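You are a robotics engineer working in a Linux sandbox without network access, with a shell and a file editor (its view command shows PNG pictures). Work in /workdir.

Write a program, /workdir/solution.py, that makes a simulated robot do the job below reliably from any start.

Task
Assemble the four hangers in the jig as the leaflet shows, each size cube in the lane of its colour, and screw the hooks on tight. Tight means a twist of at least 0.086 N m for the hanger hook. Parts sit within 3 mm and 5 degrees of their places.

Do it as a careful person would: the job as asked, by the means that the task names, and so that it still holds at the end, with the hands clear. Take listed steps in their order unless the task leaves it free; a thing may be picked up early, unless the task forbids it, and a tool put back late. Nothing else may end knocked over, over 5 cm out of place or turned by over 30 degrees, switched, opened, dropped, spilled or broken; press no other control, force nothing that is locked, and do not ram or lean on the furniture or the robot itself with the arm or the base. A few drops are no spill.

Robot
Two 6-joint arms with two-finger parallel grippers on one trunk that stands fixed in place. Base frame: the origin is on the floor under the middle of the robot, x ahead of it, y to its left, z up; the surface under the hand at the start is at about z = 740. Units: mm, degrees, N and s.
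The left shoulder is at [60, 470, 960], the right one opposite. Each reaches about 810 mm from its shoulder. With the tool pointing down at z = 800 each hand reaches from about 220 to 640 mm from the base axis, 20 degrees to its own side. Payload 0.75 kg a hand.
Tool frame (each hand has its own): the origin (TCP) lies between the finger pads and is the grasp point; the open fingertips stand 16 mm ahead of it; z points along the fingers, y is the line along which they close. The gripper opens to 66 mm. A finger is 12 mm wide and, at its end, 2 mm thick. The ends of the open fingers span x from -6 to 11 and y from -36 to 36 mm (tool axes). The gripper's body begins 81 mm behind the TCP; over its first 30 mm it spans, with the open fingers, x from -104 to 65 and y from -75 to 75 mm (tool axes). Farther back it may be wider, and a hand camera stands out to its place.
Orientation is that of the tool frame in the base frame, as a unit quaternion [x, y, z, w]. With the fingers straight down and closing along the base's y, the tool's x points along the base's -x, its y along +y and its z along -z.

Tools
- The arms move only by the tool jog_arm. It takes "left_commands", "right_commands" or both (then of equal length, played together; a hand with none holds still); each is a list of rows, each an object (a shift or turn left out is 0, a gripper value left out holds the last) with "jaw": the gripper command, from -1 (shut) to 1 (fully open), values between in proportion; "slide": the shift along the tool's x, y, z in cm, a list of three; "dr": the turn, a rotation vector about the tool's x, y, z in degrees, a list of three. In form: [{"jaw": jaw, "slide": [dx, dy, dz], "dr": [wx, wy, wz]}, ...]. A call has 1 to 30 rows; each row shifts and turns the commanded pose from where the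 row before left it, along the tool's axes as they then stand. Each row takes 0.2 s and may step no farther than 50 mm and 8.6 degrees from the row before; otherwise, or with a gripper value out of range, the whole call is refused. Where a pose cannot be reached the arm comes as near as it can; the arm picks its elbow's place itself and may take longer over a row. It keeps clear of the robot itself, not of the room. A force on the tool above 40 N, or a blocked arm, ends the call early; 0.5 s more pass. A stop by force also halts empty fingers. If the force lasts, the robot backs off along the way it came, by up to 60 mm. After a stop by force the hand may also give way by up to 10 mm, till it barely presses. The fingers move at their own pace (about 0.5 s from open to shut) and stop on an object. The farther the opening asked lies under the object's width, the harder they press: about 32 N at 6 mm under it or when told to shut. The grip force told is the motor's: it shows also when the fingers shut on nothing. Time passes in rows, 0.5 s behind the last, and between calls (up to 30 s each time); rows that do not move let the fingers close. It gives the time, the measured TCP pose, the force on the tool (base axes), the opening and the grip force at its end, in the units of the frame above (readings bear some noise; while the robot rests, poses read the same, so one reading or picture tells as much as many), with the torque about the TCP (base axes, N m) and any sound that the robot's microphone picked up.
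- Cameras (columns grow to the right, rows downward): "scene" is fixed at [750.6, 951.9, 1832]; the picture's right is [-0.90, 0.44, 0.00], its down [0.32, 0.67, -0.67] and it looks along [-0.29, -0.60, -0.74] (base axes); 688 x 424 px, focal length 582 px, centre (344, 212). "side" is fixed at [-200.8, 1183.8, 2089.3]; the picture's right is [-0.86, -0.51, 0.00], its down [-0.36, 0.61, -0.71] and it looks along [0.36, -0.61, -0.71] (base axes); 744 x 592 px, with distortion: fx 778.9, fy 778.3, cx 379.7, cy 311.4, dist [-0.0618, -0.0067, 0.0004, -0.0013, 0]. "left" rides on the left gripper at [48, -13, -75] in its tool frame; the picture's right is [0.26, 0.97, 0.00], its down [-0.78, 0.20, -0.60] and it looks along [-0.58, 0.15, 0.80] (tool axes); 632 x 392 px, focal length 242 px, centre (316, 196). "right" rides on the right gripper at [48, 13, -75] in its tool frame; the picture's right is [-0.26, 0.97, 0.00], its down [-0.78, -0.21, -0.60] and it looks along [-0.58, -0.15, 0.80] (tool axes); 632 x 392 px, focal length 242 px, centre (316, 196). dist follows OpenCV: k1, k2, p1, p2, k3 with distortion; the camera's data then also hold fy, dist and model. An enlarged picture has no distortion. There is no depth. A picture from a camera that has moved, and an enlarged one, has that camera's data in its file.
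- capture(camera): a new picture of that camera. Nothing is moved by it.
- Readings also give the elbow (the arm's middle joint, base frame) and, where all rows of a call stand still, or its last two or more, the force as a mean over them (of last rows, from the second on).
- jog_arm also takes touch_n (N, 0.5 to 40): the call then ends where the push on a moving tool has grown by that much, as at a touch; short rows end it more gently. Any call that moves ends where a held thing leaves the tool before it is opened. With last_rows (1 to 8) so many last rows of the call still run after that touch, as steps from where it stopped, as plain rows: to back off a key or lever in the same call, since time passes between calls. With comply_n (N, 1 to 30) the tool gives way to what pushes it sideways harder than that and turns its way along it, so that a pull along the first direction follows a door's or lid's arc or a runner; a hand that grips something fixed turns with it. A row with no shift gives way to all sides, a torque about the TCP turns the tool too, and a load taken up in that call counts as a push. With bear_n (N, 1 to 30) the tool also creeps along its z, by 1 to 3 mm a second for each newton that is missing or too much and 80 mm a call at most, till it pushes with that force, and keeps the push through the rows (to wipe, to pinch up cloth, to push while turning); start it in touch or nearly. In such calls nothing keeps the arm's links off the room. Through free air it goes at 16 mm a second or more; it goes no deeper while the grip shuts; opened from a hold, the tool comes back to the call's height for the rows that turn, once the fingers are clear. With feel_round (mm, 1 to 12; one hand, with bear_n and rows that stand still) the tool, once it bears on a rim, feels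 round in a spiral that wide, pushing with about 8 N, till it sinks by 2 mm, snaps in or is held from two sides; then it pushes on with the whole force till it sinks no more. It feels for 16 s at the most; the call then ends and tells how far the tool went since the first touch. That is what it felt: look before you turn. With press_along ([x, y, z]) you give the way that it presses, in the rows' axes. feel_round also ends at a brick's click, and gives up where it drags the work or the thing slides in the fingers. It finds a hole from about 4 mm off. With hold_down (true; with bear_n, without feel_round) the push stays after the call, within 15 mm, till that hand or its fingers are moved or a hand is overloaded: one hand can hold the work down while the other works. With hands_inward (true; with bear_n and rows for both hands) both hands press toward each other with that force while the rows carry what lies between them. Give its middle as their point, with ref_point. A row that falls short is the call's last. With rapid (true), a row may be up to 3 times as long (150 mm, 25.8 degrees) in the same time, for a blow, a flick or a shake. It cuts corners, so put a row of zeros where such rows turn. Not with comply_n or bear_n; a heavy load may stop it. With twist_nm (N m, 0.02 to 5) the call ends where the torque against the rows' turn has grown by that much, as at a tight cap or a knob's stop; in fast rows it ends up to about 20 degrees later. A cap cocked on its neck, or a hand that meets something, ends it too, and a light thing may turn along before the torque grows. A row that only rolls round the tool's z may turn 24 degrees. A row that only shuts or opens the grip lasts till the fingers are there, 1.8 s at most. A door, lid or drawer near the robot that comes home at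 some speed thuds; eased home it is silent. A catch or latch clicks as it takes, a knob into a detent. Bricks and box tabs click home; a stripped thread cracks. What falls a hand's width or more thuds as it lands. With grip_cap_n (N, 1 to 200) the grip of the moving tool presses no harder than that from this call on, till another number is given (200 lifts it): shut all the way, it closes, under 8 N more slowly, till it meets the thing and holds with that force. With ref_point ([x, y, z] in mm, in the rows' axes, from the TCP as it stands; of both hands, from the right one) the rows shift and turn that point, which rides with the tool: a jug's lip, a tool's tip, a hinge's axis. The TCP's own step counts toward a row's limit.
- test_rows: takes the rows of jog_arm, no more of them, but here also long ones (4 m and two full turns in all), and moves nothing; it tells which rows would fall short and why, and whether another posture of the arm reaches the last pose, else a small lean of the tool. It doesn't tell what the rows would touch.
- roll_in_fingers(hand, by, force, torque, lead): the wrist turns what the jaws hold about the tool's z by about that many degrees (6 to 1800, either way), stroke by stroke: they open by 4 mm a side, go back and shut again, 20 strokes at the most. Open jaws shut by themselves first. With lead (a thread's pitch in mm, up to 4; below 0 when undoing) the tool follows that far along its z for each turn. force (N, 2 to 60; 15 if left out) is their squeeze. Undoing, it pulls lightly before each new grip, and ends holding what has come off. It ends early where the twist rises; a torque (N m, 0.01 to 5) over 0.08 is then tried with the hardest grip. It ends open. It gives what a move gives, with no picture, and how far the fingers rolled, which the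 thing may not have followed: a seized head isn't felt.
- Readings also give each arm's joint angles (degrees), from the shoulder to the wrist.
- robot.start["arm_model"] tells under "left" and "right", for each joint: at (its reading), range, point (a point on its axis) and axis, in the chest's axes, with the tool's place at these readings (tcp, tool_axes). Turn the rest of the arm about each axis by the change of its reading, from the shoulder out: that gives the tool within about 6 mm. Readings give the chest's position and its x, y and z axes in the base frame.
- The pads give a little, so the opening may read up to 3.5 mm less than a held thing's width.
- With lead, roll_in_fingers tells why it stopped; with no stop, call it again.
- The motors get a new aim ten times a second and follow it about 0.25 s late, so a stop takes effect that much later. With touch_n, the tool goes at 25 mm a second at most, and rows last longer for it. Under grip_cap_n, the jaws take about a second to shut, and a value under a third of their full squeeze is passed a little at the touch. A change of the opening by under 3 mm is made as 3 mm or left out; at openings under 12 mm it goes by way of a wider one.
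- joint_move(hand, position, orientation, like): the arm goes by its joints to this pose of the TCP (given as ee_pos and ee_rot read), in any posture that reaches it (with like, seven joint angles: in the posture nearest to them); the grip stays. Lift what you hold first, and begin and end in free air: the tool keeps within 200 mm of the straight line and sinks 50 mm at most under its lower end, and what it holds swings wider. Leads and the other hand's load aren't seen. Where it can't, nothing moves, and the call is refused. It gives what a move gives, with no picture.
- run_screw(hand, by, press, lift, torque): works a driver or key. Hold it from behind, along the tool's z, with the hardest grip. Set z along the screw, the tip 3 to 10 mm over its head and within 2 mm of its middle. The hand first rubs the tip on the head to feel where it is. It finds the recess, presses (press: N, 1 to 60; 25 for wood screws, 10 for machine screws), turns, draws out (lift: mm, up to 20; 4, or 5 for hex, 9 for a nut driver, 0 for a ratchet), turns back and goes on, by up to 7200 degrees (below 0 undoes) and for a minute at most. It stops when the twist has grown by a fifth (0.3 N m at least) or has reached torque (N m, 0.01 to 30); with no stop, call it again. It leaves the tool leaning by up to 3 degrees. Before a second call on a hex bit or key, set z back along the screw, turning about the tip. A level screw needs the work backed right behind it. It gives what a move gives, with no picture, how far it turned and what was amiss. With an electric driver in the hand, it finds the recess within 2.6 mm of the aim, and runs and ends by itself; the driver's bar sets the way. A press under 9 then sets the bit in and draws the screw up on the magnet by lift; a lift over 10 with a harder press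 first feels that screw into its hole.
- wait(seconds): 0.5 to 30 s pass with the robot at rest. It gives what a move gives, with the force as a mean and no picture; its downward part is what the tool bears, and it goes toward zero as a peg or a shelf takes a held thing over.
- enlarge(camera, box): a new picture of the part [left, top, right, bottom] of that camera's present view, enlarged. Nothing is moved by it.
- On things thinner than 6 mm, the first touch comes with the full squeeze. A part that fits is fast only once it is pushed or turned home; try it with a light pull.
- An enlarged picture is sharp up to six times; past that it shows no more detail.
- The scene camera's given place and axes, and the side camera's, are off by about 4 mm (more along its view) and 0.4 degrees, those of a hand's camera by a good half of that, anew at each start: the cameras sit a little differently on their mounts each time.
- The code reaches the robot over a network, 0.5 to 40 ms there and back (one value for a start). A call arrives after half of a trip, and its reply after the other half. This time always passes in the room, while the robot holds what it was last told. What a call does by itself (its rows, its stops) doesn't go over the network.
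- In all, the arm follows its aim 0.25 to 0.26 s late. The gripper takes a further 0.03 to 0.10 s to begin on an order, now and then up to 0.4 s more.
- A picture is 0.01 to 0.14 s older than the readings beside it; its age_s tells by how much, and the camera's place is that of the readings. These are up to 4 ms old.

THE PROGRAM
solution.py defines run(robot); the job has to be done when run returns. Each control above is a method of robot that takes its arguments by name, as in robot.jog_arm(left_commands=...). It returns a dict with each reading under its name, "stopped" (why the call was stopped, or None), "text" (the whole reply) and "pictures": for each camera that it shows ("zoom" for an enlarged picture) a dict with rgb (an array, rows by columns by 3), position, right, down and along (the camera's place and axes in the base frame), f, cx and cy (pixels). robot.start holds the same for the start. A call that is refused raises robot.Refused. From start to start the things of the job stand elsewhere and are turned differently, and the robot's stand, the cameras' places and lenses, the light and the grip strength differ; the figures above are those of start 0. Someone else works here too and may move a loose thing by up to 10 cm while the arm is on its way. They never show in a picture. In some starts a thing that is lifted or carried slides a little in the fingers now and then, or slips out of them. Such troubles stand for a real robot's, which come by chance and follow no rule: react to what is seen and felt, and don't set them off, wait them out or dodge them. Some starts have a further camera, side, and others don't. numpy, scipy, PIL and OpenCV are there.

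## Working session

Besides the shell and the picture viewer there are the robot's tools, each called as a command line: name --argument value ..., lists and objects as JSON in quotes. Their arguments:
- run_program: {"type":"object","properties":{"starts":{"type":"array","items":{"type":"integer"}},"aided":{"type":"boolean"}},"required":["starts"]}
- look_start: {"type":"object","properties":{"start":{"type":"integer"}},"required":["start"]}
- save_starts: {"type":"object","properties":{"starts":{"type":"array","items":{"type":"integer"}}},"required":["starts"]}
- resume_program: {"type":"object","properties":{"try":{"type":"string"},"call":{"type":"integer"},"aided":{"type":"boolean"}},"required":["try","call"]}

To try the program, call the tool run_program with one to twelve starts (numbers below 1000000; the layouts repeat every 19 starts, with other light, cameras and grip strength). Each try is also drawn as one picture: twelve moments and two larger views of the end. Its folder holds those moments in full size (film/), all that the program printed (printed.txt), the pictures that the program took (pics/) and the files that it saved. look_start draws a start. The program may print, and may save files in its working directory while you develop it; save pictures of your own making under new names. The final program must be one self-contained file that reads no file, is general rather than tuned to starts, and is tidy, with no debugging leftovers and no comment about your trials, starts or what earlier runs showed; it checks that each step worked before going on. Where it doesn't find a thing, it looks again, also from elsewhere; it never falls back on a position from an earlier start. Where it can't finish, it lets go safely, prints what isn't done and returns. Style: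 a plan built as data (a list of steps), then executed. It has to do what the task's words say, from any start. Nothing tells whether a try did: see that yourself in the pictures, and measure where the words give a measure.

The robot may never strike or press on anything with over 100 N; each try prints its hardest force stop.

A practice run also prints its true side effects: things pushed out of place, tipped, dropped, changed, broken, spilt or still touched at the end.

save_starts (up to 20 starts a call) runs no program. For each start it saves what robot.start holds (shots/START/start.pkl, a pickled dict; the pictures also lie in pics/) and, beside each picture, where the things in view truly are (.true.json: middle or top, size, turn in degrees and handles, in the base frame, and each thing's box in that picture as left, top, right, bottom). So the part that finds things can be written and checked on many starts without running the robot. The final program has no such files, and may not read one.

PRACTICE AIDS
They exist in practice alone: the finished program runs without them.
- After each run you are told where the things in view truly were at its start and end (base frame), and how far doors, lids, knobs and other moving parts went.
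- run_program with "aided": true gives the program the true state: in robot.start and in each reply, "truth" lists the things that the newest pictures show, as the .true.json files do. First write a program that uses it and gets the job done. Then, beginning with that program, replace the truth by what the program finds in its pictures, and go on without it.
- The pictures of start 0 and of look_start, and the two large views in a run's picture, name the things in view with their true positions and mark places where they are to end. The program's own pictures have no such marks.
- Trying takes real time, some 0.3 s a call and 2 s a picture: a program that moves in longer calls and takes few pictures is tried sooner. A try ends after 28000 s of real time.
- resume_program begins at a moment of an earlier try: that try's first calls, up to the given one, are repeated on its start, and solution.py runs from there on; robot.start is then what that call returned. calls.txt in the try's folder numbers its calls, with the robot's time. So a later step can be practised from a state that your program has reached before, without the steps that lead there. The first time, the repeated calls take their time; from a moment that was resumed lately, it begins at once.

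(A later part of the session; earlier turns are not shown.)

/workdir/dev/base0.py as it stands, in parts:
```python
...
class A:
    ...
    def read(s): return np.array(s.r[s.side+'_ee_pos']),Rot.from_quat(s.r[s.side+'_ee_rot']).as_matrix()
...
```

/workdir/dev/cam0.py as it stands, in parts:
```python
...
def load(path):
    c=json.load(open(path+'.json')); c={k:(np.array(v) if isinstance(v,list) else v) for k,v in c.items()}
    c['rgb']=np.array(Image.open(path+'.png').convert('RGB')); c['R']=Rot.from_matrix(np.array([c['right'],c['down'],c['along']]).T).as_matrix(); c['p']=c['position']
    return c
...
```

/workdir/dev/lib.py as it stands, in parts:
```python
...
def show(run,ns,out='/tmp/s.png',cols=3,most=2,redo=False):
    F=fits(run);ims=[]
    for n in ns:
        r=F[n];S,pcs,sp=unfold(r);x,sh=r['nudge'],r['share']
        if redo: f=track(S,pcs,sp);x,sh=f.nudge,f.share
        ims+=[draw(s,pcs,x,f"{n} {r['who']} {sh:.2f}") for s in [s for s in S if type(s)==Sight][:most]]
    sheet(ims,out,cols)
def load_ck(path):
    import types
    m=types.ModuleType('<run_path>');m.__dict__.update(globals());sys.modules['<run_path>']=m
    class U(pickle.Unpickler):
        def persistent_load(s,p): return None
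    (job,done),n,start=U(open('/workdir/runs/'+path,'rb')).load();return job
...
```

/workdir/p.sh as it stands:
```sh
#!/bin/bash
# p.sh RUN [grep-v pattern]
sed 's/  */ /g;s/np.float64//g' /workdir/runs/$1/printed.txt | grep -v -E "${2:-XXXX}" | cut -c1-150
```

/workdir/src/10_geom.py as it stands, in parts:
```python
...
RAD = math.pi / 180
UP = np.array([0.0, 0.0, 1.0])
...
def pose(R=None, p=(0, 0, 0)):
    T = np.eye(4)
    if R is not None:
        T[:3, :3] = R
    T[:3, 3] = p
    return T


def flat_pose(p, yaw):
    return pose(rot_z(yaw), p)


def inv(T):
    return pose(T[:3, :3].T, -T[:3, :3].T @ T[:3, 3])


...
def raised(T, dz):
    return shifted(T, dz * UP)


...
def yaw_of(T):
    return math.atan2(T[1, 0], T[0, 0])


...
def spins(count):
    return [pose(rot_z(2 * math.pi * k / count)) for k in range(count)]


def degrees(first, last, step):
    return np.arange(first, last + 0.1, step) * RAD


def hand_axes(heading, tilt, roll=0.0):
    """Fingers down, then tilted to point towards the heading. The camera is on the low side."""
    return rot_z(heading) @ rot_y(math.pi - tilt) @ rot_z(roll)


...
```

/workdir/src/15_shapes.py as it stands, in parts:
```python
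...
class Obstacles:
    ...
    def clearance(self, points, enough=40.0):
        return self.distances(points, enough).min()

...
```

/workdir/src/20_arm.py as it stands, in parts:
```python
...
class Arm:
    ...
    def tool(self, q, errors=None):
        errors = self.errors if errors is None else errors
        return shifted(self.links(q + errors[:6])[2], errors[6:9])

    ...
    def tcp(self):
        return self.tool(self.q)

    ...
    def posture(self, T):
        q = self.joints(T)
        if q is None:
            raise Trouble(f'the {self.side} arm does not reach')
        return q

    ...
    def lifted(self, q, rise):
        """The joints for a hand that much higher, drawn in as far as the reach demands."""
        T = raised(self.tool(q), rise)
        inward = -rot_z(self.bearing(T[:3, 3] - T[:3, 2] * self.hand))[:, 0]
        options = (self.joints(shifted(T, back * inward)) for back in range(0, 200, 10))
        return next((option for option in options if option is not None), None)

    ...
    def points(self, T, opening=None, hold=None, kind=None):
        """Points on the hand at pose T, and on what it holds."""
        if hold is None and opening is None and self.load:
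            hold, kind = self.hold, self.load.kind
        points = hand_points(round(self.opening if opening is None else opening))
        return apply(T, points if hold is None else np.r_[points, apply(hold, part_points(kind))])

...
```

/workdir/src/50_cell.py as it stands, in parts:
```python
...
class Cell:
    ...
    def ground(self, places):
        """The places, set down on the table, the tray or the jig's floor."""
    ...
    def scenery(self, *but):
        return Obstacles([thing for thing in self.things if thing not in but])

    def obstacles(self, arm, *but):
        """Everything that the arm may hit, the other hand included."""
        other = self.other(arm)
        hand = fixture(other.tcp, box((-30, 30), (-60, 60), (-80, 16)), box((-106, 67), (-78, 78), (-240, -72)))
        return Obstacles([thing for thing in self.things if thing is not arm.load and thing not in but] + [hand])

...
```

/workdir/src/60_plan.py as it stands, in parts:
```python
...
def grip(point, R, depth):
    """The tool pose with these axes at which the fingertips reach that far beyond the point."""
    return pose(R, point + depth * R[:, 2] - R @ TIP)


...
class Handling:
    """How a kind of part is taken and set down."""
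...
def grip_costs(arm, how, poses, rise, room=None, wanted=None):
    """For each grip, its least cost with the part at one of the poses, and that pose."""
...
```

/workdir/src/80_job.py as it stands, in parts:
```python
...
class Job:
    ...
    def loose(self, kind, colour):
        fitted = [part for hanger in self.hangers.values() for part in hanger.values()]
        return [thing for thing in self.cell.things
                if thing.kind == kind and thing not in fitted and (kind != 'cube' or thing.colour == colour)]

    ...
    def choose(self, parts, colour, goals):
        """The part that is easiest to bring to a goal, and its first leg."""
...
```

```bash
cd /workdir; for s in 2 3 5 13; do echo == $s; ./p.sh 029_start$s | grep -E 'hold bar|lane|bar [a-z]+:|down' | head -34 | cut -c9-100; done
```

```text
== 2
f57 bar blue: left from [439.42 280.79 752.08] to [ 480.54 -160.01 766.2 ] tilt 60 60 cost 3
f61 hold bar [ 0.23 0.64 -0.12] [-0.24 0.29 -1.48] 0.68 0.68 358 3.5 
f63 hold bar [ 0.75 -0.06 -0.27] [-0.88 -0.15 -3.51] 0.61 0.63 361 3.8 
f64 lane [ 0.38 -1.11 -0.23] [-0.03 0.04 -0.21] 0.89 24
f66 hold bar [-0.4 -0.11 -0.17] [-0.91 -0.46 0.1 ] 0.64 0.65 362 3.8 
f68 hold bar [-0.84 -0.18 0.02] [-0.63 -0.43 -0.52] 0.67 0.69 358 3.8 
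f68 down 0.0 [ 1.22 -0.04 0.03] [-0.9 0.9 3.5]
f69 bar green: left from [494.11 281.31 752.18] to [480.68 -90.01 766.2 ] tilt 37 38 cost 1.
 f73 hold bar [0.02 0.62 0.43] [-0.15 -0.12 -0.19] 0.75 0.75 464 3.8 
 f75 hold bar [-0.66 -0.13 0.15] [-0.18 -0.27 0.15] 0.75 0.74 461 3.8 
 f76 lane [-0.41 -0.67 0.29] [ 0.09 -0.1 -0.35] 0.8 128
 f78 hold bar [-0.2 -0.03 0.04] [-0.23 -0.1 -0. ] 0.75 0.75 462 3.8 
 f80 hold bar [-0.07 -0.03 0.83] [-0.54 0.62 -0.51] 0.76 0.76 449 3.8 
 f80 down -0.6 [ 0.49 -0.79 -0.58] [0.5 0.9 3.9]
 f81 bar yellow: left from [604.47 281.3 752.07] to [480.83 -20.01 766.2 ] tilt 23 23 cost 1
 f85 hold bar [ 0.26 0.57 -0.94] [-0.1 -0.02 0.34] 0.76 0.7 469 3.5 
 f87 hold bar [-0.59 -0.13 1.21] [-0.13 0.07 -0.34] 0.75 0.73 482 3.8 
 f88 lane [ 0.43 -0.93 0.19] [ 0.07 0.24 -0.05] 0.8 122
 f90 hold bar [-0.67 -0.14 0.47] [ 0.02 -0.44 0.16] 0.73 0.73 481 3.8 
 f92 hold bar [-0.4 -0.07 0.2 ] [ 0.17 -0.32 0.26] 0.7 0.71 468 3.8 
 f92 down 0.2 [ 0.1 -0.53 0.16] [-0.2 -0.1 2.4]
 f93 bar red: left from [549.49 279.8 752.12] to [480.97 49.99 766.2 ] tilt 15 15 cost 1.54
 f97 hold bar [ 0.08 0.58 -0.01] [ 0.03 -0.17 -0.02] 0.76 0.73 494 3.8 
 f99 hold bar [-0.42 -0.12 1.17] [-0.17 0.11 0.03] 0.78 0.78 501 3.8 
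 f100 lane [ 0.26 0.76 -0.11] [ 0.05 -0.02 0.23] 0.83 54
 f102 hold bar [-0.27 -0.07 -3.05] [-0.45 1.07 -0.5 ] 0.74 0.76 490 3.8 
 f104 hold bar [ 0.48 0.14 -1.03] [ 0.3 0.34 -0.01] 0.76 0.77 499 3.8 
 f104 down 11.0 [-1.56 -8.14 10.96] [-4.1 0.9 14.3]
 f104 down 1.4 [ 1.7 -1.62 1.38] [-2.3 2.4 6. ]
== 3
f66 bar blue: left from [605.91 275.42 752.08] to [572.39 -27.18 766.2 ] tilt 45 45 cost 1.9
f70 hold bar [ 0.23 0.34 -0.97] [-0.18 -0.59 -0.91] 0.71 0.71 401 3.8 
f72 hold bar [-1.14 -0.24 0.84] [ 0.32 -0.04 0.01] 0.71 0.72 410 3.8 
f73 lane [0. 0. 0.] [0. 0. 0.] 0.0 0
f75 hold bar [-0.24 -0.04 -0.26] [ 0.35 -0.09 -0. ] 0.73 0.73 407 3.8 
f77 hold bar [-0.01 -0. -0.4 ] [ 0.51 -0.32 -0.18] 0.74 0.74 397 3.8 
f77 down -0.2 [ 0.93 -0.32 -0.16] [-0.4 -0.4 1.4]
f78 bar green: left from [495.7 277.14 752.19] to [502.39 -26.22 766.2 ] tilt 30 30 cost 1.6
 f82 hold bar [ 0.33 0.13 -0.64] [ 0.07 -0.28 -0.39] 0.77 0.78 467 3.8 
 f84 hold bar [0.44 0.06 0.26] [-0.02 0.35 0.03] 0.77 0.76 473 3.8 
 f85 lane [ 0.62 -1.24 -0.3 ] [ 0.03 -0.11 0.12] 0.88 81
 f87 hold bar [0.22 0.03 0.29] [-0.13 0.27 0.07] 0.76 0.76 474 3.8 
 f89 hold bar [-0.28 -0.05 0.46] [0.23 0.08 0.35] 0.76 0.76 457 3.8 
 f89 down -0.2 [ 0.77 0.35 -0.16] [0.2 0.5 3.3]
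 f90 bar yellow: left from [441.01 278.34 752.16] to [432.4 -25.25 766.2 ] tilt 15 15 cost 1
 f94 hold bar [ 1.06 0.32 -14.09] [-0.47 -0.19 -3.48] 0.39 0.76 493 3.8 SLID
 f96 hold bar [-0.35 -0.05 0.97] [-0.31 0.28 0.05] 0.76 0.74 566 3.8 
 f97 lane [ 0.5 -0.73 -0.48] [ 0.06 -0.05 0.16] 0.87 103
 f99 hold bar [-0.31 -0.07 0.4 ] [-0.28 -0.09 -0. ] 0.77 0.77 567 3.8 
 f101 hold bar [-0.22 -0.08 0.18] [-0.14 -0.07 0.04] 0.77 0.76 551 3.8 
 f101 down 8.7 [ 0.15 -7.09 8.7 ] [ 0.4 -1.6 8.4]
 f101 down -1.3 [ 0.77 -0.68 -1.25] [-2.7 1.9 5.1]
 f102 bar red: left from [550.88 276.29 752.1 ] to [362.41 -24.29 766.2 ] tilt 7 8 cost 1.51
 f106 hold bar [ 0.58 -0.9 -0.55] [0.88 0.32 0.08] 0.74 0.75 392 3.8 
 f108 hold bar [-0.4 1.25 0.11] [-0.08 -0.32 -0.31] 0.75 0.76 399 3.8 
 f109 lane [ 0.6 -0.8 -0.5] [ 0.01 0.18 -0.05] 0.69 197
 f111 hold bar [-0.18 -0.05 0.16] [-0.04 -0.08 -0.02] 0.75 0.75 397 3.8 
 f113 hold bar [-0.06 -0.03 0.11] [-0.09 -0.11 -0.16] 0.74 0.74 400 3.8 
 f113 down -2.0 [ 0.39 0.4 -2.02] [ 1.3 -0.5 1.3]
== 5
f57 bar red: left from [440.22 241.12 752.28] to [ 391.99 -145.42 766.2 ] tilt 37 38 cost 1.
f61 hold bar [ 1.07 -0.13 -0.42] [ 0.39 -0.53 -0.89] 0.8 0.8 475 3.4 
f63 hold bar [ 0.26 -0.08 1.29] [-0.44 -0.61 0.36] 0.72 0.72 479 3.4 
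f64 lane [0. 0. 0.] [0. 0. 0.] 0.0 0
f66 hold bar [-0.02 -0.02 -0.15] [-0.44 -0.27 -1.54] 0.72 0.72 472 3.4 
f68 hold bar [-0.1 -0.03 0.05] [-0.26 -0.39 -0.14] 0.72 0.73 470 3.4 
f68 down -0.4 [ 0.06 0.79 -0.4 ] [-0.2 2.1 3.6]
f69 bar yellow: left from [495.14 241.8 752.29] to [385.56 -75.72 766.2 ] tilt 22 23 cost 1.
 f73 hold bar [ 0.94 -0.39 -0.34] [ 0.73 -0.19 0.73] 0.74 0.75 482 3.8 
 f75 hold bar [0.23 0.05 1.04] [ 0.54 0.82 -0.14] 0.74 0.76 489 3.8 
 f76 lane [ 0.04 -0.86 -0.12] [0.08 0.14 0.12] 0.88 62
 f78 hold bar [-0.05 -0.01 0.25] [ 0.49 0.08 -0.04] 0.72 0.74 487 3.8 
 f80 hold bar [ 0.28 0.06 -0.07] [ 0.93 -0.22 0.55] 0.73 0.74 465 3.4 
 f80 down -0.7 [ 0.39 -1.36 -0.65] [-0.9 1.1 9.3]
 f81 bar green: left from [550.16 242.51 752.28] to [379.12 -6.01 766.2 ] tilt 7 8 cost 1.51
 f85 hold bar [ 0.5 -0.17 -1.17] [0.11 0.77 0.14] 0.77 0.8 393 3.8 
 f87 hold bar [-0.22 -0.02 0.28] [ 0.1 -0.33 -0.02] 0.77 0.77 397 3.8 
 f88 lane [ 0.78 -1.07 -0.49] [0.09 0.11 0.22] 0.84 85
 f90 hold bar [-0.2 -0.02 0.21] [0.1 0.01 0.02] 0.78 0.77 395 3.8 
 f92 hold bar [-0.23 -0.06 0.36] [ 0.24 -0.45 0.24] 0.76 0.76 397 3.8 
 f92 down 0.7 [0.13 0.63 0.65] [-1.7 2.2 4.9]
 f93 bar blue: left from [385.24 240.57 752.22] to [372.68 63.69 766.2 ] tilt 0 0 cost 1.5
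 f97 hold bar [-0.12 -0.14 -0.3 ] [-0.17 -0.42 0.12] 0.81 0.81 701 3.4 
 f99 hold bar [-0.25 -0.04 0.4 ] [ 0.07 -0.01 0. ] 0.82 0.82 705 3.4 
 f100 lane [ 0.32 0.36 -0.17] [ 0.01 -0.03 -0.03] 0.88 56
 f102 hold bar [0.01 0. 0.07] [0.09 0.01 0.01] 0.82 0.82 703 3.4 
 f104 hold bar [0.48 0.16 0. ] [0.03 0.35 0.01] 0.81 0.81 687 3.4 
 f104 down -1.3 [-0.03 0.22 -1.29] [ 0.2 -0.1 6.6]
 f116 down 0.5 [ 1.76 -0.52 0.51] [ 0.5 -0.7 1.3]
 f128 down 0.1 [0.42 0.37 0.08] [-0.6 -0.1 2.3]
 f140 down 0.9 [1. 0.15 0.93] [-1.9 -2. 10. ]
 f152 down 0.6 [0.41 0.25 0.6 ] [-2.1 -0.9 9.1]
== 13
f73 bar blue: left from [597.05 234.7 752.18] to [399.47 -63.49 766.2 ] tilt 23 22 cost 3.34
f77 hold bar [-0.06 -0.21 -0.78] [ 0.11 -0.91 0.24] 0.78 0.78 611 3.8 
f79 hold bar [0.04 0.12 1.62] [0.06 0.99 0.19] 0.77 0.77 626 3.8 
f80 lane [ 0.48 0.05 -0.48] [-0.08 -0.26 0.23] 0.74 147
f82 hold bar [-0.1 -0.04 0.45] [0.07 0.16 0.06] 0.77 0.77 611 3.8 
 f84 hold bar [-0.09 -0.06 0. ] [ 0.16 -0.62 -0.11] 0.75 0.76 605 3.8 
 f84 down -0.6 [ 0.88 -1.02 -0.6 ] [0.9 1. 5.7]
 f85 bar blue: right from [400.79 -64.05 767.71] to [608.9 -78.87 766.2 ] tilt 31 30 cost 1.
 f89 hold bar [ 0.46 0.28 -0.16] [-0.26 0.43 -0.35] 0.76 0.76 520 3.8 
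 f91 hold bar [ 0.65 -0.1 -0.77] [-0.11 0.15 0.08] 0.73 0.73 515 3.8 
 f92 lane [ 0.7 -0.98 0.31] [ 0.07 -0.04 -0.18] 0.89 29
 f94 hold bar [ 0.42 -0.08 -0.28] [-0.04 0.15 -0.03] 0.73 0.73 516 3.8 
 f96 hold bar [ 0.38 -0.06 -0.05] [-0.35 0.26 -0.52] 0.72 0.73 511 3.8 
 f96 down -1.1 [ 0.52 0.42 -1.13] [2.2 2.1 1.8]
 f97 bar green: left from [652.53 234.6 752.45] to [539.09 -73.75 766.2 ] tilt 45 45 cost 2.
 f101 hold bar [ 0.55 -0.13 -0.87] [ 0.01 -1.11 -0.03] 0.67 0.68 393 3.6 
 f103 hold bar [-0.22 -0.01 -0.12] [ 0.09 -0.22 -0.32] 0.68 0.69 402 3.6 
 f104 lane [0. 0. 0.] [0. 0. 0.] 0.0 4
 f106 hold bar [ 0.03 -0.01 1.17] [-0.25 0.85 0.35] 0.69 0.7 407 3.6 
 f108 hold bar [-0.25 -0.03 0.27] [-0.16 0.06 0.05] 0.69 0.69 386 3.6 
 f108 down 0.2 [ 0.51 -0.66 0.15] [ 0.8 -1.2 0.6]
 f109 bar yellow: left from [541.77 234.43 752.21] to [469.28 -68.62 766.2 ] tilt 38 38 cost
 f113 hold bar [-0.01 -0.27 -0.28] [ 0.09 -0.72 -1.42] 0.66 0.66 427 3.4 
 f115 hold bar [0.94 0.14 0.32] [-0.19 0.41 -0.14] 0.71 0.71 430 3.4 
 f116 lane [ 0.61 0.9 -0.85] [-0.1 0.25 0.28] 0.82 71
 f118 hold bar [0.59 0.14 0.04] [-0.38 0.27 0.01] 0.73 0.73 427 3.4 
 f120 hold bar [ 0.58 0.1 -0.15] [-0.56 0.12 -0.02] 0.73 0.73 424 3.4 
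 f120 down 8.0 [ 2.28 -6.57 8. ] [ 0.8 -2.4 5.3]
 f120 down -1.4 [ 1.1 -2.39 -1.38] [-0.6 0.2 2.3]
 f121 bar red: left from [486.71 234.48 752.17] to [399.47 -63.49 766.2 ] tilt 23 23 cost 1.
 f125 hold bar [ 6.16 0.76 -10.41] [ 0.17 -2.59 -0.25] 0.54 0.62 360 3.8 SLID
 f127 hold bar [-0.42 -0.09 -0.37] [ 0.4 -0.5 -0.31] 0.67 0.72 384 3.8 
 f128 lane [ 1.63 -1.03 -1.29] [-0.09 0.25 -0.29] 0.8 143
 f130 hold bar [-2.54 -0.65 8.99] [-0.01 2.9 0.49] 0.67 0.74 410 3.8 SLID
```

```bash
cd /workdir; tail -3 runs/029_start0/moves.txt; python3 - <<'E'
exec(open('/workdir/dev/lib.py').read())
job=load_ck('029_start0/ck_bar_red.pkl');C=job.cell;A=C.right
place=flat_pose(raised(job.hangers['blue']['bar'].pose,12)[:3,3],yaw_of(C.jig.pose))
part,leg=job.choose(job.loose('yoke','blue'),'blue',[place@a for a in spins(2)])
C.left.q=C.left.posture(pose(hand_axes(0,0),(320,440,1030)))
A.q=A.posture(raised(leg.start@leg.grip,25));A.load=part;A.hold=inv(leg.grip);A.opening=13
goal=A.posture(raised(leg.goal,60)@leg.grip)
print(A.q/RAD,goal/RAD,A.tcp[:3,3],A.tool(goal)[:3,3],leg.grip)
room=C.obstacles(A)
ends=[A.tcp,A.tool(goal)];tight=[room.clearance(A.points(T)) for T in ends];print(tight)
for rise in (60,100,150,210):
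    top=min(T[2,3] for T in ends)+rise
    via=[q if top<=T[2,3] else A.lifted(q,top-T[2,3]) for q,T in zip((A.q,goal),ends)]
    print(rise,[None if q is None else A.tool(q)[:3,3] for q in via])
    if any(q is None for q in via): continue
    for a,b in zip([A.q]+via,via+[goal]):
        print('   ',[round(room.clearance(A.points(A.tool(a+s*(b-a))))) for s in np.linspace(0,1,11)])
E
```

```text
 195 r glide   n 3 dt 1.4 q [ 41.2  43.9  82.7 -34.   83.7 143.6] miss [-0.05  0.14 -0.2   0.38  0.2  -0.21] mm [-0.7  0.4 -0.6] F [ 1.  -0.2  1. ]
 196 r take    n 1 dt 1.0 q [ 41.2  43.9  82.8 -34.2  83.5 143.7] miss [-0.05  0.15 -0.14  0.23 -0.01 -0.08] mm [-0.1  0.3 -1. ] F [1.6 1.9 2.4]
 197 r glide   n 5 dt 1.5 q [ 41.2  40.8  82.8 -34.1  85.6 142.5] miss [ 0.02 -0.23  0.1  -0.08 -0.46  0.25] mm [1.1 0.9 0.7] F [-0.2 -0.7 -2.4]
[ 41.15  40.41  83.79 -34.38  84.96 142.7 ] [ 29.63  55.39  42.04  34.39  68.66 -72.18] [ 437.17 -286.88  830.1 ] [564.34 -69.41 891.23] [[ -0.    -1.     0.    -0.  ]
 [ -0.77   0.     0.64 -35.16]
 [ -0.64   0.    -0.77  53.03]
 [  0.     0.     0.     1.  ]]
[np.float64(11.0), np.float64(12.816005617976268)]
60 [array([ 437.17, -286.88,  890.1 ]), array([564.34, -69.41, 891.23])]
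    [11, 17, 23, 23, 25, 28, 32, 37, 40, 40, 40]
    [40, 17, -6, -19, -41, -47, -39, -17, -7, 6, 13]
    [13, 13, 13, 13, 13, 13, 13, 13, 13, 13, 13]
100 [array([ 437.17, -286.88,  930.1 ]), array([564.34, -69.41, 930.1 ])]
    [11, 21, 23, 28, 34, 40, 40, 40, 40, 40, 40]
    [40, 40, -4, -2, -11, -15, -10, -4, 2, 22, 40]
    [40, 40, 40, 39, 35, 32, 28, 24, 20, 17, 13]
150 [array([ 437.17, -286.88,  980.1 ]), array([555.51, -74.11, 980.1 ])]
    [11, 22, 27, 37, 40, 40, 40, 40, 40, 40, 40]
    [40, 40, 39, 9, -1, 0, 15, 2, 17, 40, 40]
    [40, 40, 40, 40, 40, 40, 40, 39, 30, 21, 13]
210 [array([ 437.17, -286.88, 1040.1 ]), array([ 537.86,  -83.52, 1040.1 ])]
    [11, 22, 34, 40, 40, 40, 40, 40, 40, 40, 40]
    [40, 40, 40, 40, 40, 40, 40, 18, 40, 40, 40]
    [40, 40, 40, 40, 40, 40, 40, 40, 40, 28, 13]
```

```bash
cd /workdir; ./p.sh 029_start2 spot | tail -32; ./p.sh 029_start13 spot | grep -A12 'bar red'| cut -c1-120
```

```text
 186 127 f82 measure bar [ 0.47 -0.94 -0.29] [-0.01 -0.41 -0.55] 0.73 498
 188 130 f83 measure bar [-0.01 0.23 0.37] [ 0.01 -0.06 0.1 ] 0.73 510
 194 138 f85 hold bar [ 0.26 0.57 -0.94] [-0.1 -0.02 0.34] 0.76 0.7 469 3.5 
 202 142 f87 hold bar [-0.59 -0.13 1.21] [-0.13 0.07 -0.34] 0.75 0.73 482 3.8 
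 202 143 f88 lane [ 0.43 -0.93 0.19] [ 0.07 0.24 -0.05] 0.8 122
 203 146 f90 hold bar [-0.67 -0.14 0.47] [ 0.02 -0.44 0.16] 0.73 0.73 481 3.8 
 206 148 f90 peck [0. 0.] [ 0.36 0.45 -5.16] [ 0.9 -0.4 0.8]
 206 150 f92 hold bar [-0.4 -0.07 0.2 ] [ 0.17 -0.32 0.26] 0.7 0.71 468 3.8 
 208 152 f92 down 0.2 [ 0.1 -0.53 0.16] [-0.2 -0.1 2.4]
 212 157 f93 measure bar [ 0.13 -0.92 -1.11] [-0.12 0.29 -0.12] 0.75 509
[bar_yellow call 157 t 212 cpu 18]
 212 157 f93 bar red: left from [549.49 279.8 752.12] to [480.97 49.99 766.2 ] tilt 15 15 cost 1.54
 220 161 f94 measure bar [-1.11 0.05 -0.41] [ 0.2 0.53 -0.77] 0.76 509
 222 164 f95 measure bar [ 0.4 -0.04 0.22] [ 0.03 -0.01 0.02] 0.75 529
 225 169 f97 hold bar [ 0.08 0.58 -0.01] [ 0.03 -0.17 -0.02] 0.76 0.73 494 3.8 
 232 172 f99 hold bar [-0.42 -0.12 1.17] [-0.17 0.11 0.03] 0.78 0.78 501 3.8 
 232 173 f100 lane [ 0.26 0.76 -0.11] [ 0.05 -0.02 0.23] 0.83 54
 233 176 f102 hold bar [-0.27 -0.07 -3.05] [-0.45 1.07 -0.5 ] 0.74 0.76 490 3.8 
 236 178 f102 peck [0. 0.] [ 0.07 -0.19 -3.98] [0.4 1.8 2.8]
 236 180 f104 hold bar [ 0.48 0.14 -1.03] [ 0.3 0.34 -0.01] 0.76 0.77 499 3.8 
 238 182 f104 down 11.0 [-1.56 -8.14 10.96] [-4.1 0.9 14.3]
 240 183 f104 down 1.4 [ 1.7 -1.62 1.38] [-2.3 2.4 6. ]
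 244 188 f105 measure bar [-0.55 0.19 -0.24] [-0.07 0.35 0.02] 0.77 532
[bar_red call 188 t 244 cpu 21]
 244 188 f105 yoke red: right from [ 434.89 -321.89 752.03] to [480.83 49.73 778.2 ] tilt 40 40 cost 2.19
 256 193 f106 measure yoke [ 1.03 -1.98 -0.8 ] [ 0.13 0.03 -0.45] 0.75 445
 258 196 f107 measure yoke [-0.4 -0.08 0.1 ] [0.19 0. 0.05] 0.7 426
 263 202 f109 hold yoke [ 3.19 0.4 12.53] [-0.17 -0.57 -0.93] 0.38 0.58 274 12.8 SLID
 274 206 f111 hold yoke [ 5.27 -0.44 1.41] [-0.08 3.7 0.2 ] 0.38 0.51 308 12.8 SLID
 276 208 f112 stud [0.91 1.18 0.45] [-0.03 0.07 -0. ] 0.76 143 1
 277 211 f114 hold yoke [ 7.38 -0.74 -1.52] [ -0.85 -11.58 0.25] 0.46 0.77 310 12.8 SLID
 277 211 f114 TROUBLE yoke_red the right arm does not reach
 262 203 f121 bar red: left from [486.71 234.48 752.17] to [399.47 -63.49 766.2 ] tilt 23 23 cost 1.6
 267 207 f122 measure bar [-1.2 1.92 -1.02] [-0.19 0.27 -0.16] 0.65 479
 269 210 f123 measure bar [-0.07 0.32 -0.44] [-0.16 0. 0.08] 0.63 480
 272 215 f125 hold bar [ 6.16 0.76 -10.41] [ 0.17 -2.59 -0.25] 0.54 0.62 360 3.8 SLID
 279 218 f127 hold bar [-0.42 -0.09 -0.37] [ 0.4 -0.5 -0.31] 0.67 0.72 384 3.8 
 279 219 f128 lane [ 1.63 -1.03 -1.29] [-0.09 0.25 -0.29] 0.8 143
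 280 222 f130 hold bar [-2.54 -0.65 8.99] [-0.01 2.9 0.49] 0.67 0.74 410 3.8 SLID
 283 224 f130 peck [0. 0.] [-0.69 0.62 -7.68] [-1.8 2. 1.9]
 283 226 f132 hold bar [-0.4 -0.1 0.23] [ 0.44 0.11 -0.48] 0.71 0.7 386 3.8 
 286 228 f132 down -1.1 [ 1.14 -0.3 -1.08] [-0.9 1.1 1.3]
 290 233 f133 measure bar [ 0.58 0.43 -0.02] [-1.25 -0.31 -0.43] 0.72 487
[bar_red call 233 t 290 cpu 27]
 290 233 f133 yoke blue: right from [ 542.02 -368.66 752.01] to [609.76 -79.7 778.2 ] tilt 45 45 cost 2.16
```

```bash
cd /workdir; python3 - <<'E'
exec(open('/workdir/dev/lib.py').read())
show('029_start2',[107,109,111,114],cols=2)
E
```

```text
(no output)
```

View /tmp/s.png

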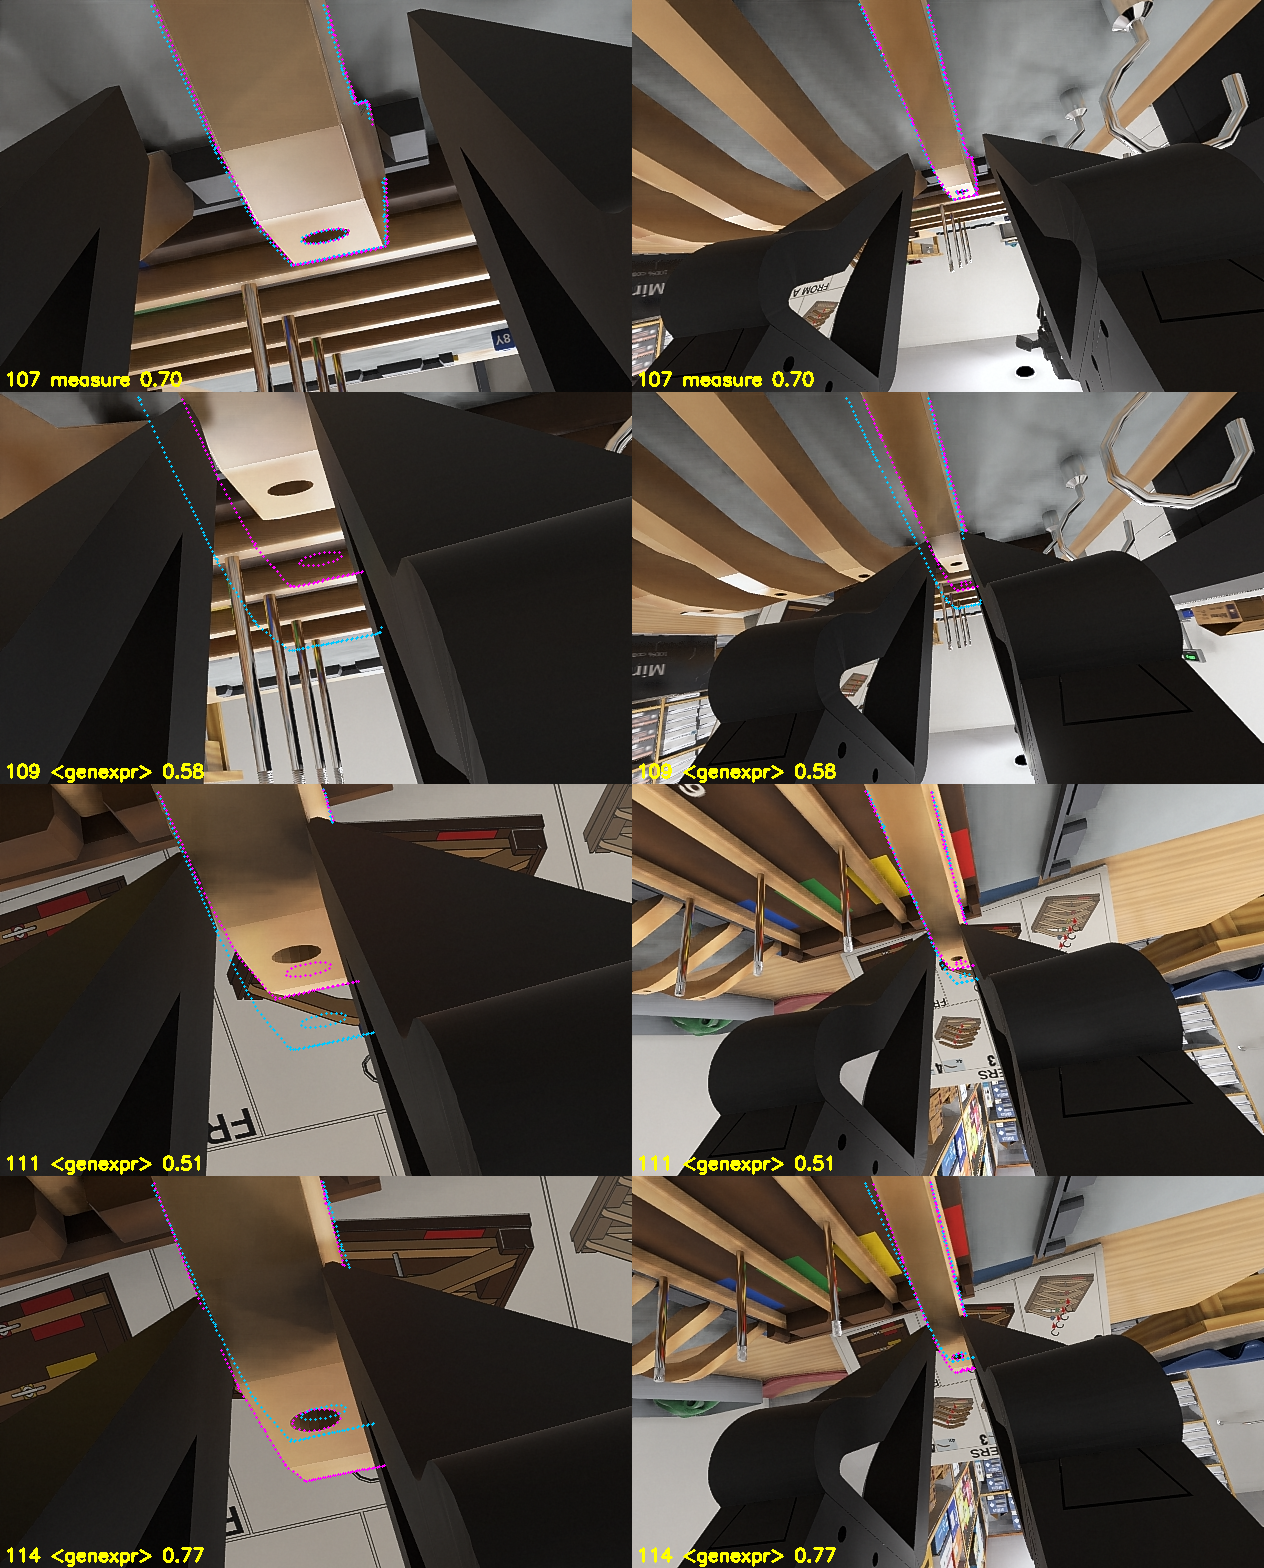

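```bash
cd /workdir; grep -E '^ (19[4-9]|20[0-9]) ' runs/029_start2/moves.txt | sed 's/  */ /g'; sed -n '196,203p' runs/029_start2/calls.txt | cut -c1-250; echo; grep -E '^ (1[23][0-9]) ' runs/029_start3/moves.txt | sed 's/  */ /g' | sed -n '3,12p';  ./p.sh 029_start3 | grep SLID
```

```text
 194 r glide n 7 dt 2.1 q [ -2.2 26.9 114.1 49.8 55.4 -129.2] miss [ 0.05 0.07 0.22 -0.04 -0.25 -0.32] mm [-1.2 -0.1 -1.6] F [-0.4 0.1 2.1]
 197 r glide n 2 dt 1.2 q [ -1.8 28.8 113.8 51.2 54.1 -130.6] miss [-0.12 0.01 -0.22 -0.36 -0.08 0.16] mm [ 1.3 -1.5 -0. ] F [-1.5 -0.7 1.4]
 198 r glide n 1 dt 0.7 q [ -1.6 28.8 114. 51.6 54.1 -130.8] miss [ 0.03 0.01 -0.03 0.08 -0.17 -0.05] mm [ 0.7 -0. -0.1] F [ 1.3 0. -1.1]
 199 r take n 1 dt 0.9 q [ -1.6 28.8 114.1 51.7 54.1 -130.9] miss [ 0.04 0. 0.04 0.19 -0.08 -0.13] mm [ 0.2 0.4 -0. ] F [ 0.5 -0.6 0.4]
 200 r glide n 5 dt 1.6 q [ -1.6 24.8 114.1 49.7 56.2 -127.7] miss [ 0. -0.2 0.1 0.17 -0.3 -0.49] mm [ 0.9 -0.2 0.8] F [ 0.8 -0.5 -2.1]
 204 r travel n45 dt11.0 q [ 65.1 55.8 38.8 -39.2 71.1 74.7] miss [ 0.14 0.1 0.19 0.16 0.22 -0. ] mm [-2.1 -0.3 -2.7] F [-1.1 -2.8 0.3]
 207 r glide n 5 dt 1.9 q [ 63.7 48.7 52.1 -39.8 65.5 77.5] miss [ 0.06 -0.07 0.21 0.64 0.12 -0.03] mm [-2.5 -0.1 -1.8] F [ 2.5 5.7 -0.7]
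 209 r glide n 5 dt 1.6 q [ 65.6 55. 42. -43.5 68. 77.1] miss [ 0.19 0.17 -0.08 0.38 -0.16 -0.03] mm [-2.4 2.1 -2.1] F [-2. -4.6 -0.6]
196 258.6 s capture
197 259.7 s jog_arm
198 260.4 s jog_arm
199 261.3 s jog_arm
200 262.9 s jog_arm
201 262.9 s enlarge
202 262.9 s capture
203 270.4 s jog_arm

 124 l travel n15 dt 3.5 q [ 21. 11.7 110.9 13.4 46.7 -34.5] miss [ 0.02 -0.22 0.35 -0.09 -0.27 -0.13] mm [-0.8 0.6 -0.1] F [ 3.3 -0.9 -1.3]
 127 l glide n 7 dt 2.1 q [ 21.2 16.7 112.5 14.8 39.9 -36.2] miss [ 0.05 -0.09 0.19 -0.37 -0.12 0.29] mm [-0.6 0.7 -0.3] F [0.3 0. 1.7]
 130 l glide n 3 dt 1.3 q [ 21.2 18.9 112.5 16.2 38.2 -37.5] miss [ 0.01 0.06 -0.01 0.26 0.37 -0.21] mm [-1.4 -0.3 -0.5] F [-1.8 0.1 1. ]
 131 l glide n 1 dt 0.8 q [ 21.2 18.9 112.5 15.9 38. -37.1] miss [ 0.01 0.02 -0.02 -0.01 0.15 0.19] mm [-0.4 0. -0.1] F [ 1.5 -1.2 -1.1]
 132 l take n 1 dt 0.9 q [ 21.2 18.8 112.5 15.7 37.9 -37.2] miss [-0.01 -0.08 -0.03 -0.19 0.07 0.09] mm [0.3 0.3 0.7] F [ 2.9 -1. -0.3]
 133 l glide n 5 dt 1.5 q [ 21.2 15.6 111.5 14.8 41.8 -35.8] miss [-0.01 -0.19 0.37 0.08 -0.31 0.05] mm [-0.9 0.4 -0.1] F [-0.4 -0.1 -2.4]
 136 l travel n19 dt 4.7 q [51.7 49.4 43.4 1.8 74.7 5.8] miss [ 0.03 -0.6 0.92 0.14 -0.61 -0.16] mm [-1. 0.1 1.3] F [ 0.9 -1.2 1.5]
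 176 135 f94 hold bar [ 1.06 0.32 -14.09] [-0.47 -0.19 -3.48] 0.39 0.76 493 3.8 SLID
```

```bash
cd /workdir; ./p.sh 029_start5 | tail -8; grep -i 'cube' /tmp/dump.txt | head -3; python3 - <<'E'
exec(open('/workdir/dev/lib.py').read())
job=load_ck('029_start5/ck_bar_blue.pkl');C=job.cell;A=C.left
print(C.bench.place,A.hand,A.upper,A.fore)
C.things=[t for t in C.things if t.kind not in('cube',)]
room=C.scenery()
how=Handling([(grip((0,0,0),hand_axes(0,t),3),0) for t in degrees(0,60,5)],spins(4),16,27,50,0,0,0)
for y in range(100,561,40):
    row=''
    for x in range(640,800,15):
        p=C.ground(np.array([[x,y,0.]]))[0]+8*UP
        ok=[np.isfinite(grip_costs(A,how,[flat_pose(p,a)@B for B in how.alike],25,room)[0].min()) for a in degrees(0,80,10)]
        row+=f' {sum(ok)}'
    print(y,row)
E
```

```text
 410 338 f152 down 0.6 [0.41 0.25 0.6 ] [-2.1 -0.9 9.1]
 414 343 f153 measure yoke [-0.32 2.11 -0.19] [ 1.8 0.41 -0.01] 0.71 491
[yoke_red call 343 t 414 cpu 34]
 414 343 f153 cube red: left from [618.63 199.37 748.01] to [ 391.48 -145.14 844.2 ] tilt 40 40 cost 1.93
 430 348 f154 measure cube [ 0.26 -0.29 0.03] [ 0. -0. -0.42] 0.04 203
 437 353 f157 spot cube red [692.44 198.38 748. ] 381.7544401101768 [0. 0. 1.]
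 437 353 f157 TROUBLE cube_red the cube has been moved
 437 353 f157 TROUBLE cube_red no grip takes the part to its place
    blue size cube [359.0, 398.0, 760.0] [16.0, 16.0, 16.0] 12.0 0 [752.0, 768.0] 
    green size cube [389.0, 310.0, 760.0] [16.0, 16.0, 16.0] -170.0 0 [752.0, 768.0] 
    red size cube [382.0, 469.0, 748.0] [16.0, 16.0, 16.0] 131.0 0 [740.0, 756.0] 
[467.69 241.5    0.  ] 199.72165631197834 305.8697271715526 300.07529055222125
100  0 0 0 0 0 0 0 0 0 0 0
140  4 2 1 0 0 0 0 0 0 0 0
180  9 7 5 4 3 2 1 0 0 0 0
220  9 9 9 8 8 6 5 2 0 0 0
260  9 9 9 9 9 8 6 5 1 0 0
300  9 9 9 9 9 8 8 6 4 0 0
340  9 9 9 9 9 9 9 7 5 3 0
380  9 9 9 9 9 9 9 8 6 4 0
420  9 9 9 9 9 9 9 8 6 4 2
460  9 9 9 9 9 9 9 8 7 5 2
500  9 9 9 9 9 9 9 8 7 5 1
540  9 9 9 9 9 9 9 8 6 4 1
```

```bash
cd /workdir; python3 - <<'E'
import json,glob,math
L=[]
for s in range(19):
    seen={}
    for f in glob.glob(f'shots/{s}/pics/*.true.json'):
        d=json.load(open(f));d=d if isinstance(d,list) else d.get('things',d)
        for t in d:
            if 'cube' in t['name']: seen[t['name']]=t['middle']
    for k,p in seen.items(): L.append((round(math.hypot(p[0]-60,p[1]-470)),s,k[:3],p))
L.sort()
print(L[-14:]);print(L[:6])
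E
grep -h 'spot cube' runs/029_start13/printed.txt
```

```text
   93   48 f40    spot cube red [391.47 327.3  760.  ] 313.05764801288024 [-0.  0.  1.]
   93   49 f43    spot cube yellow [600.26 275.47 760.  ] 187.0305749028921 False
   93   50 f46    spot cube yellow [542.92 325.97 760.  ] 539.6765194647014 False
   93   51 f49    spot cube yellow [375.87 190.38 760.  ] 218.76720883138478 [-0.38  0.92  0.  ]
   93   52 f52    spot cube green [361.24 340.62 760.  ] 237.440003991127 [-0.01  0.    1.  ]
   96   55 f55    spot cube blue [407.84 429.51 748.  ] 205.48274283111095 [ 0. -0.  1.]
  638  498 f223    spot cube yellow [378.2  188.76 760.  ] 275.3453525097575 [-0. -0. -1.]Traceback (most recent call last):
  File "<stdin>", line 8, in <module>
KeyError: 'middle'
```

```bash
cd /workdir; python3 - <<'E'
import re,math
L=[];s=None
for l in open('/tmp/dump.txt'):
    m=re.match(r'\s+(\w+) size cube \[([-\d.]+), ([-\d.]+), ([-\d.]+)\]',l)
    if m: x,y=float(m[2]),float(m[3]);L.append((round(math.hypot(x-60,y-470)),round(math.hypot(x,y)),x,y))
L=sorted(set(L));print(len(L),L[-12:],L[:6])
E
./p.sh 029_start13 | grep -A8 'cube yellow:' | head -14 | cut -c1-130; python3 - <<'E'
exec(open('/workdir/dev/lib.py').read())
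show('029_start13',[47,48,49,220,221,223],cols=3)
E
```

```text
76 [(454, 440, 404.0, 174.0), (556, 715, 608.0, 376.0), (573, 665, 602.0, 283.0), (585, 655, 604.0, 254.0), (595, 759, 650.0, 391.0), (599, 718, 641.0, 324.0), (605, 711, 642.0, 305.0), (608, 718, 647.0, 311.0), (609, 747, 658.0, 354.0), (626, 647, 619.0, 189.0), (649, 785, 699.0, 358.0), (660, 734, 686.0, 261.0)] [(209, 525, 268.0, 451.0), (223, 445, 256.0, 364.0), (228, 398, 234.0, 322.0), (228, 454, 264.0, 369.0), (233, 486, 281.0, 396.0), (240, 541, 299.0, 451.0)]
 618 489 f219 cube yellow: left from [374.07 189.53 760.01] to [470.76 -68.78 844.2 ] tilt 45 45 cost 1.96
 630 493 f220 measure cube [-0.19 1.28 -0.45] [-0.02 0.04 0.64] 0.42 218
 638 498 f223 spot cube yellow [378.2 188.76 760. ] 275.3453525097575 [-0. -0. -1.]
 638 498 f223 TROUBLE cube_yellow the cube has been moved
 638 498 f223 cube yellow: left from [375.37 189.27 760.01] to [424.51 254.55 760. ] tilt 50 40 cost 3.88
 652 502 f224 measure cube [ 0.83 0.16 -2.56] [0.16 0.09 1.01] 0.69 167
 654 504 f225 measure cube [-0.36 -0.35 -0.01] [-0.04 0.02 -0.89] 0.66 136
 659 511 f227 hold cube [-0.28 0.08 -0.43] [-0.26 -0.37 -0.08] 0.48 0.48 147 15.3 
 669 514 f229 hold cube [-0.05 -0.01 0.29] [-0.47 -0.31 -0.12] 0.65 0.59 146 15.3 
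 675 520 f229 down -0.8 [ 1.52 0.06 -0.83] [-1.6 2.2 4.1]
 679 524 f230 measure cube [ 1.34 0.03 -0.24] [-0.88 -0.25 0.01] 0.77 181
 679 524 f230 cube yellow: left from [425.86 254.59 760.15] to [470.76 -68.78 844.2 ] tilt 40 50 cost 1.92
 686 527 f231 measure cube [-2.22 -0.52 -2.83] [-0.01 -0. 1.2 ] 0.81 152
 688 529 f232 measure cube [0.36 0.23 0.02] [ 0.01 0.12 -1.07] 0.63 154
```

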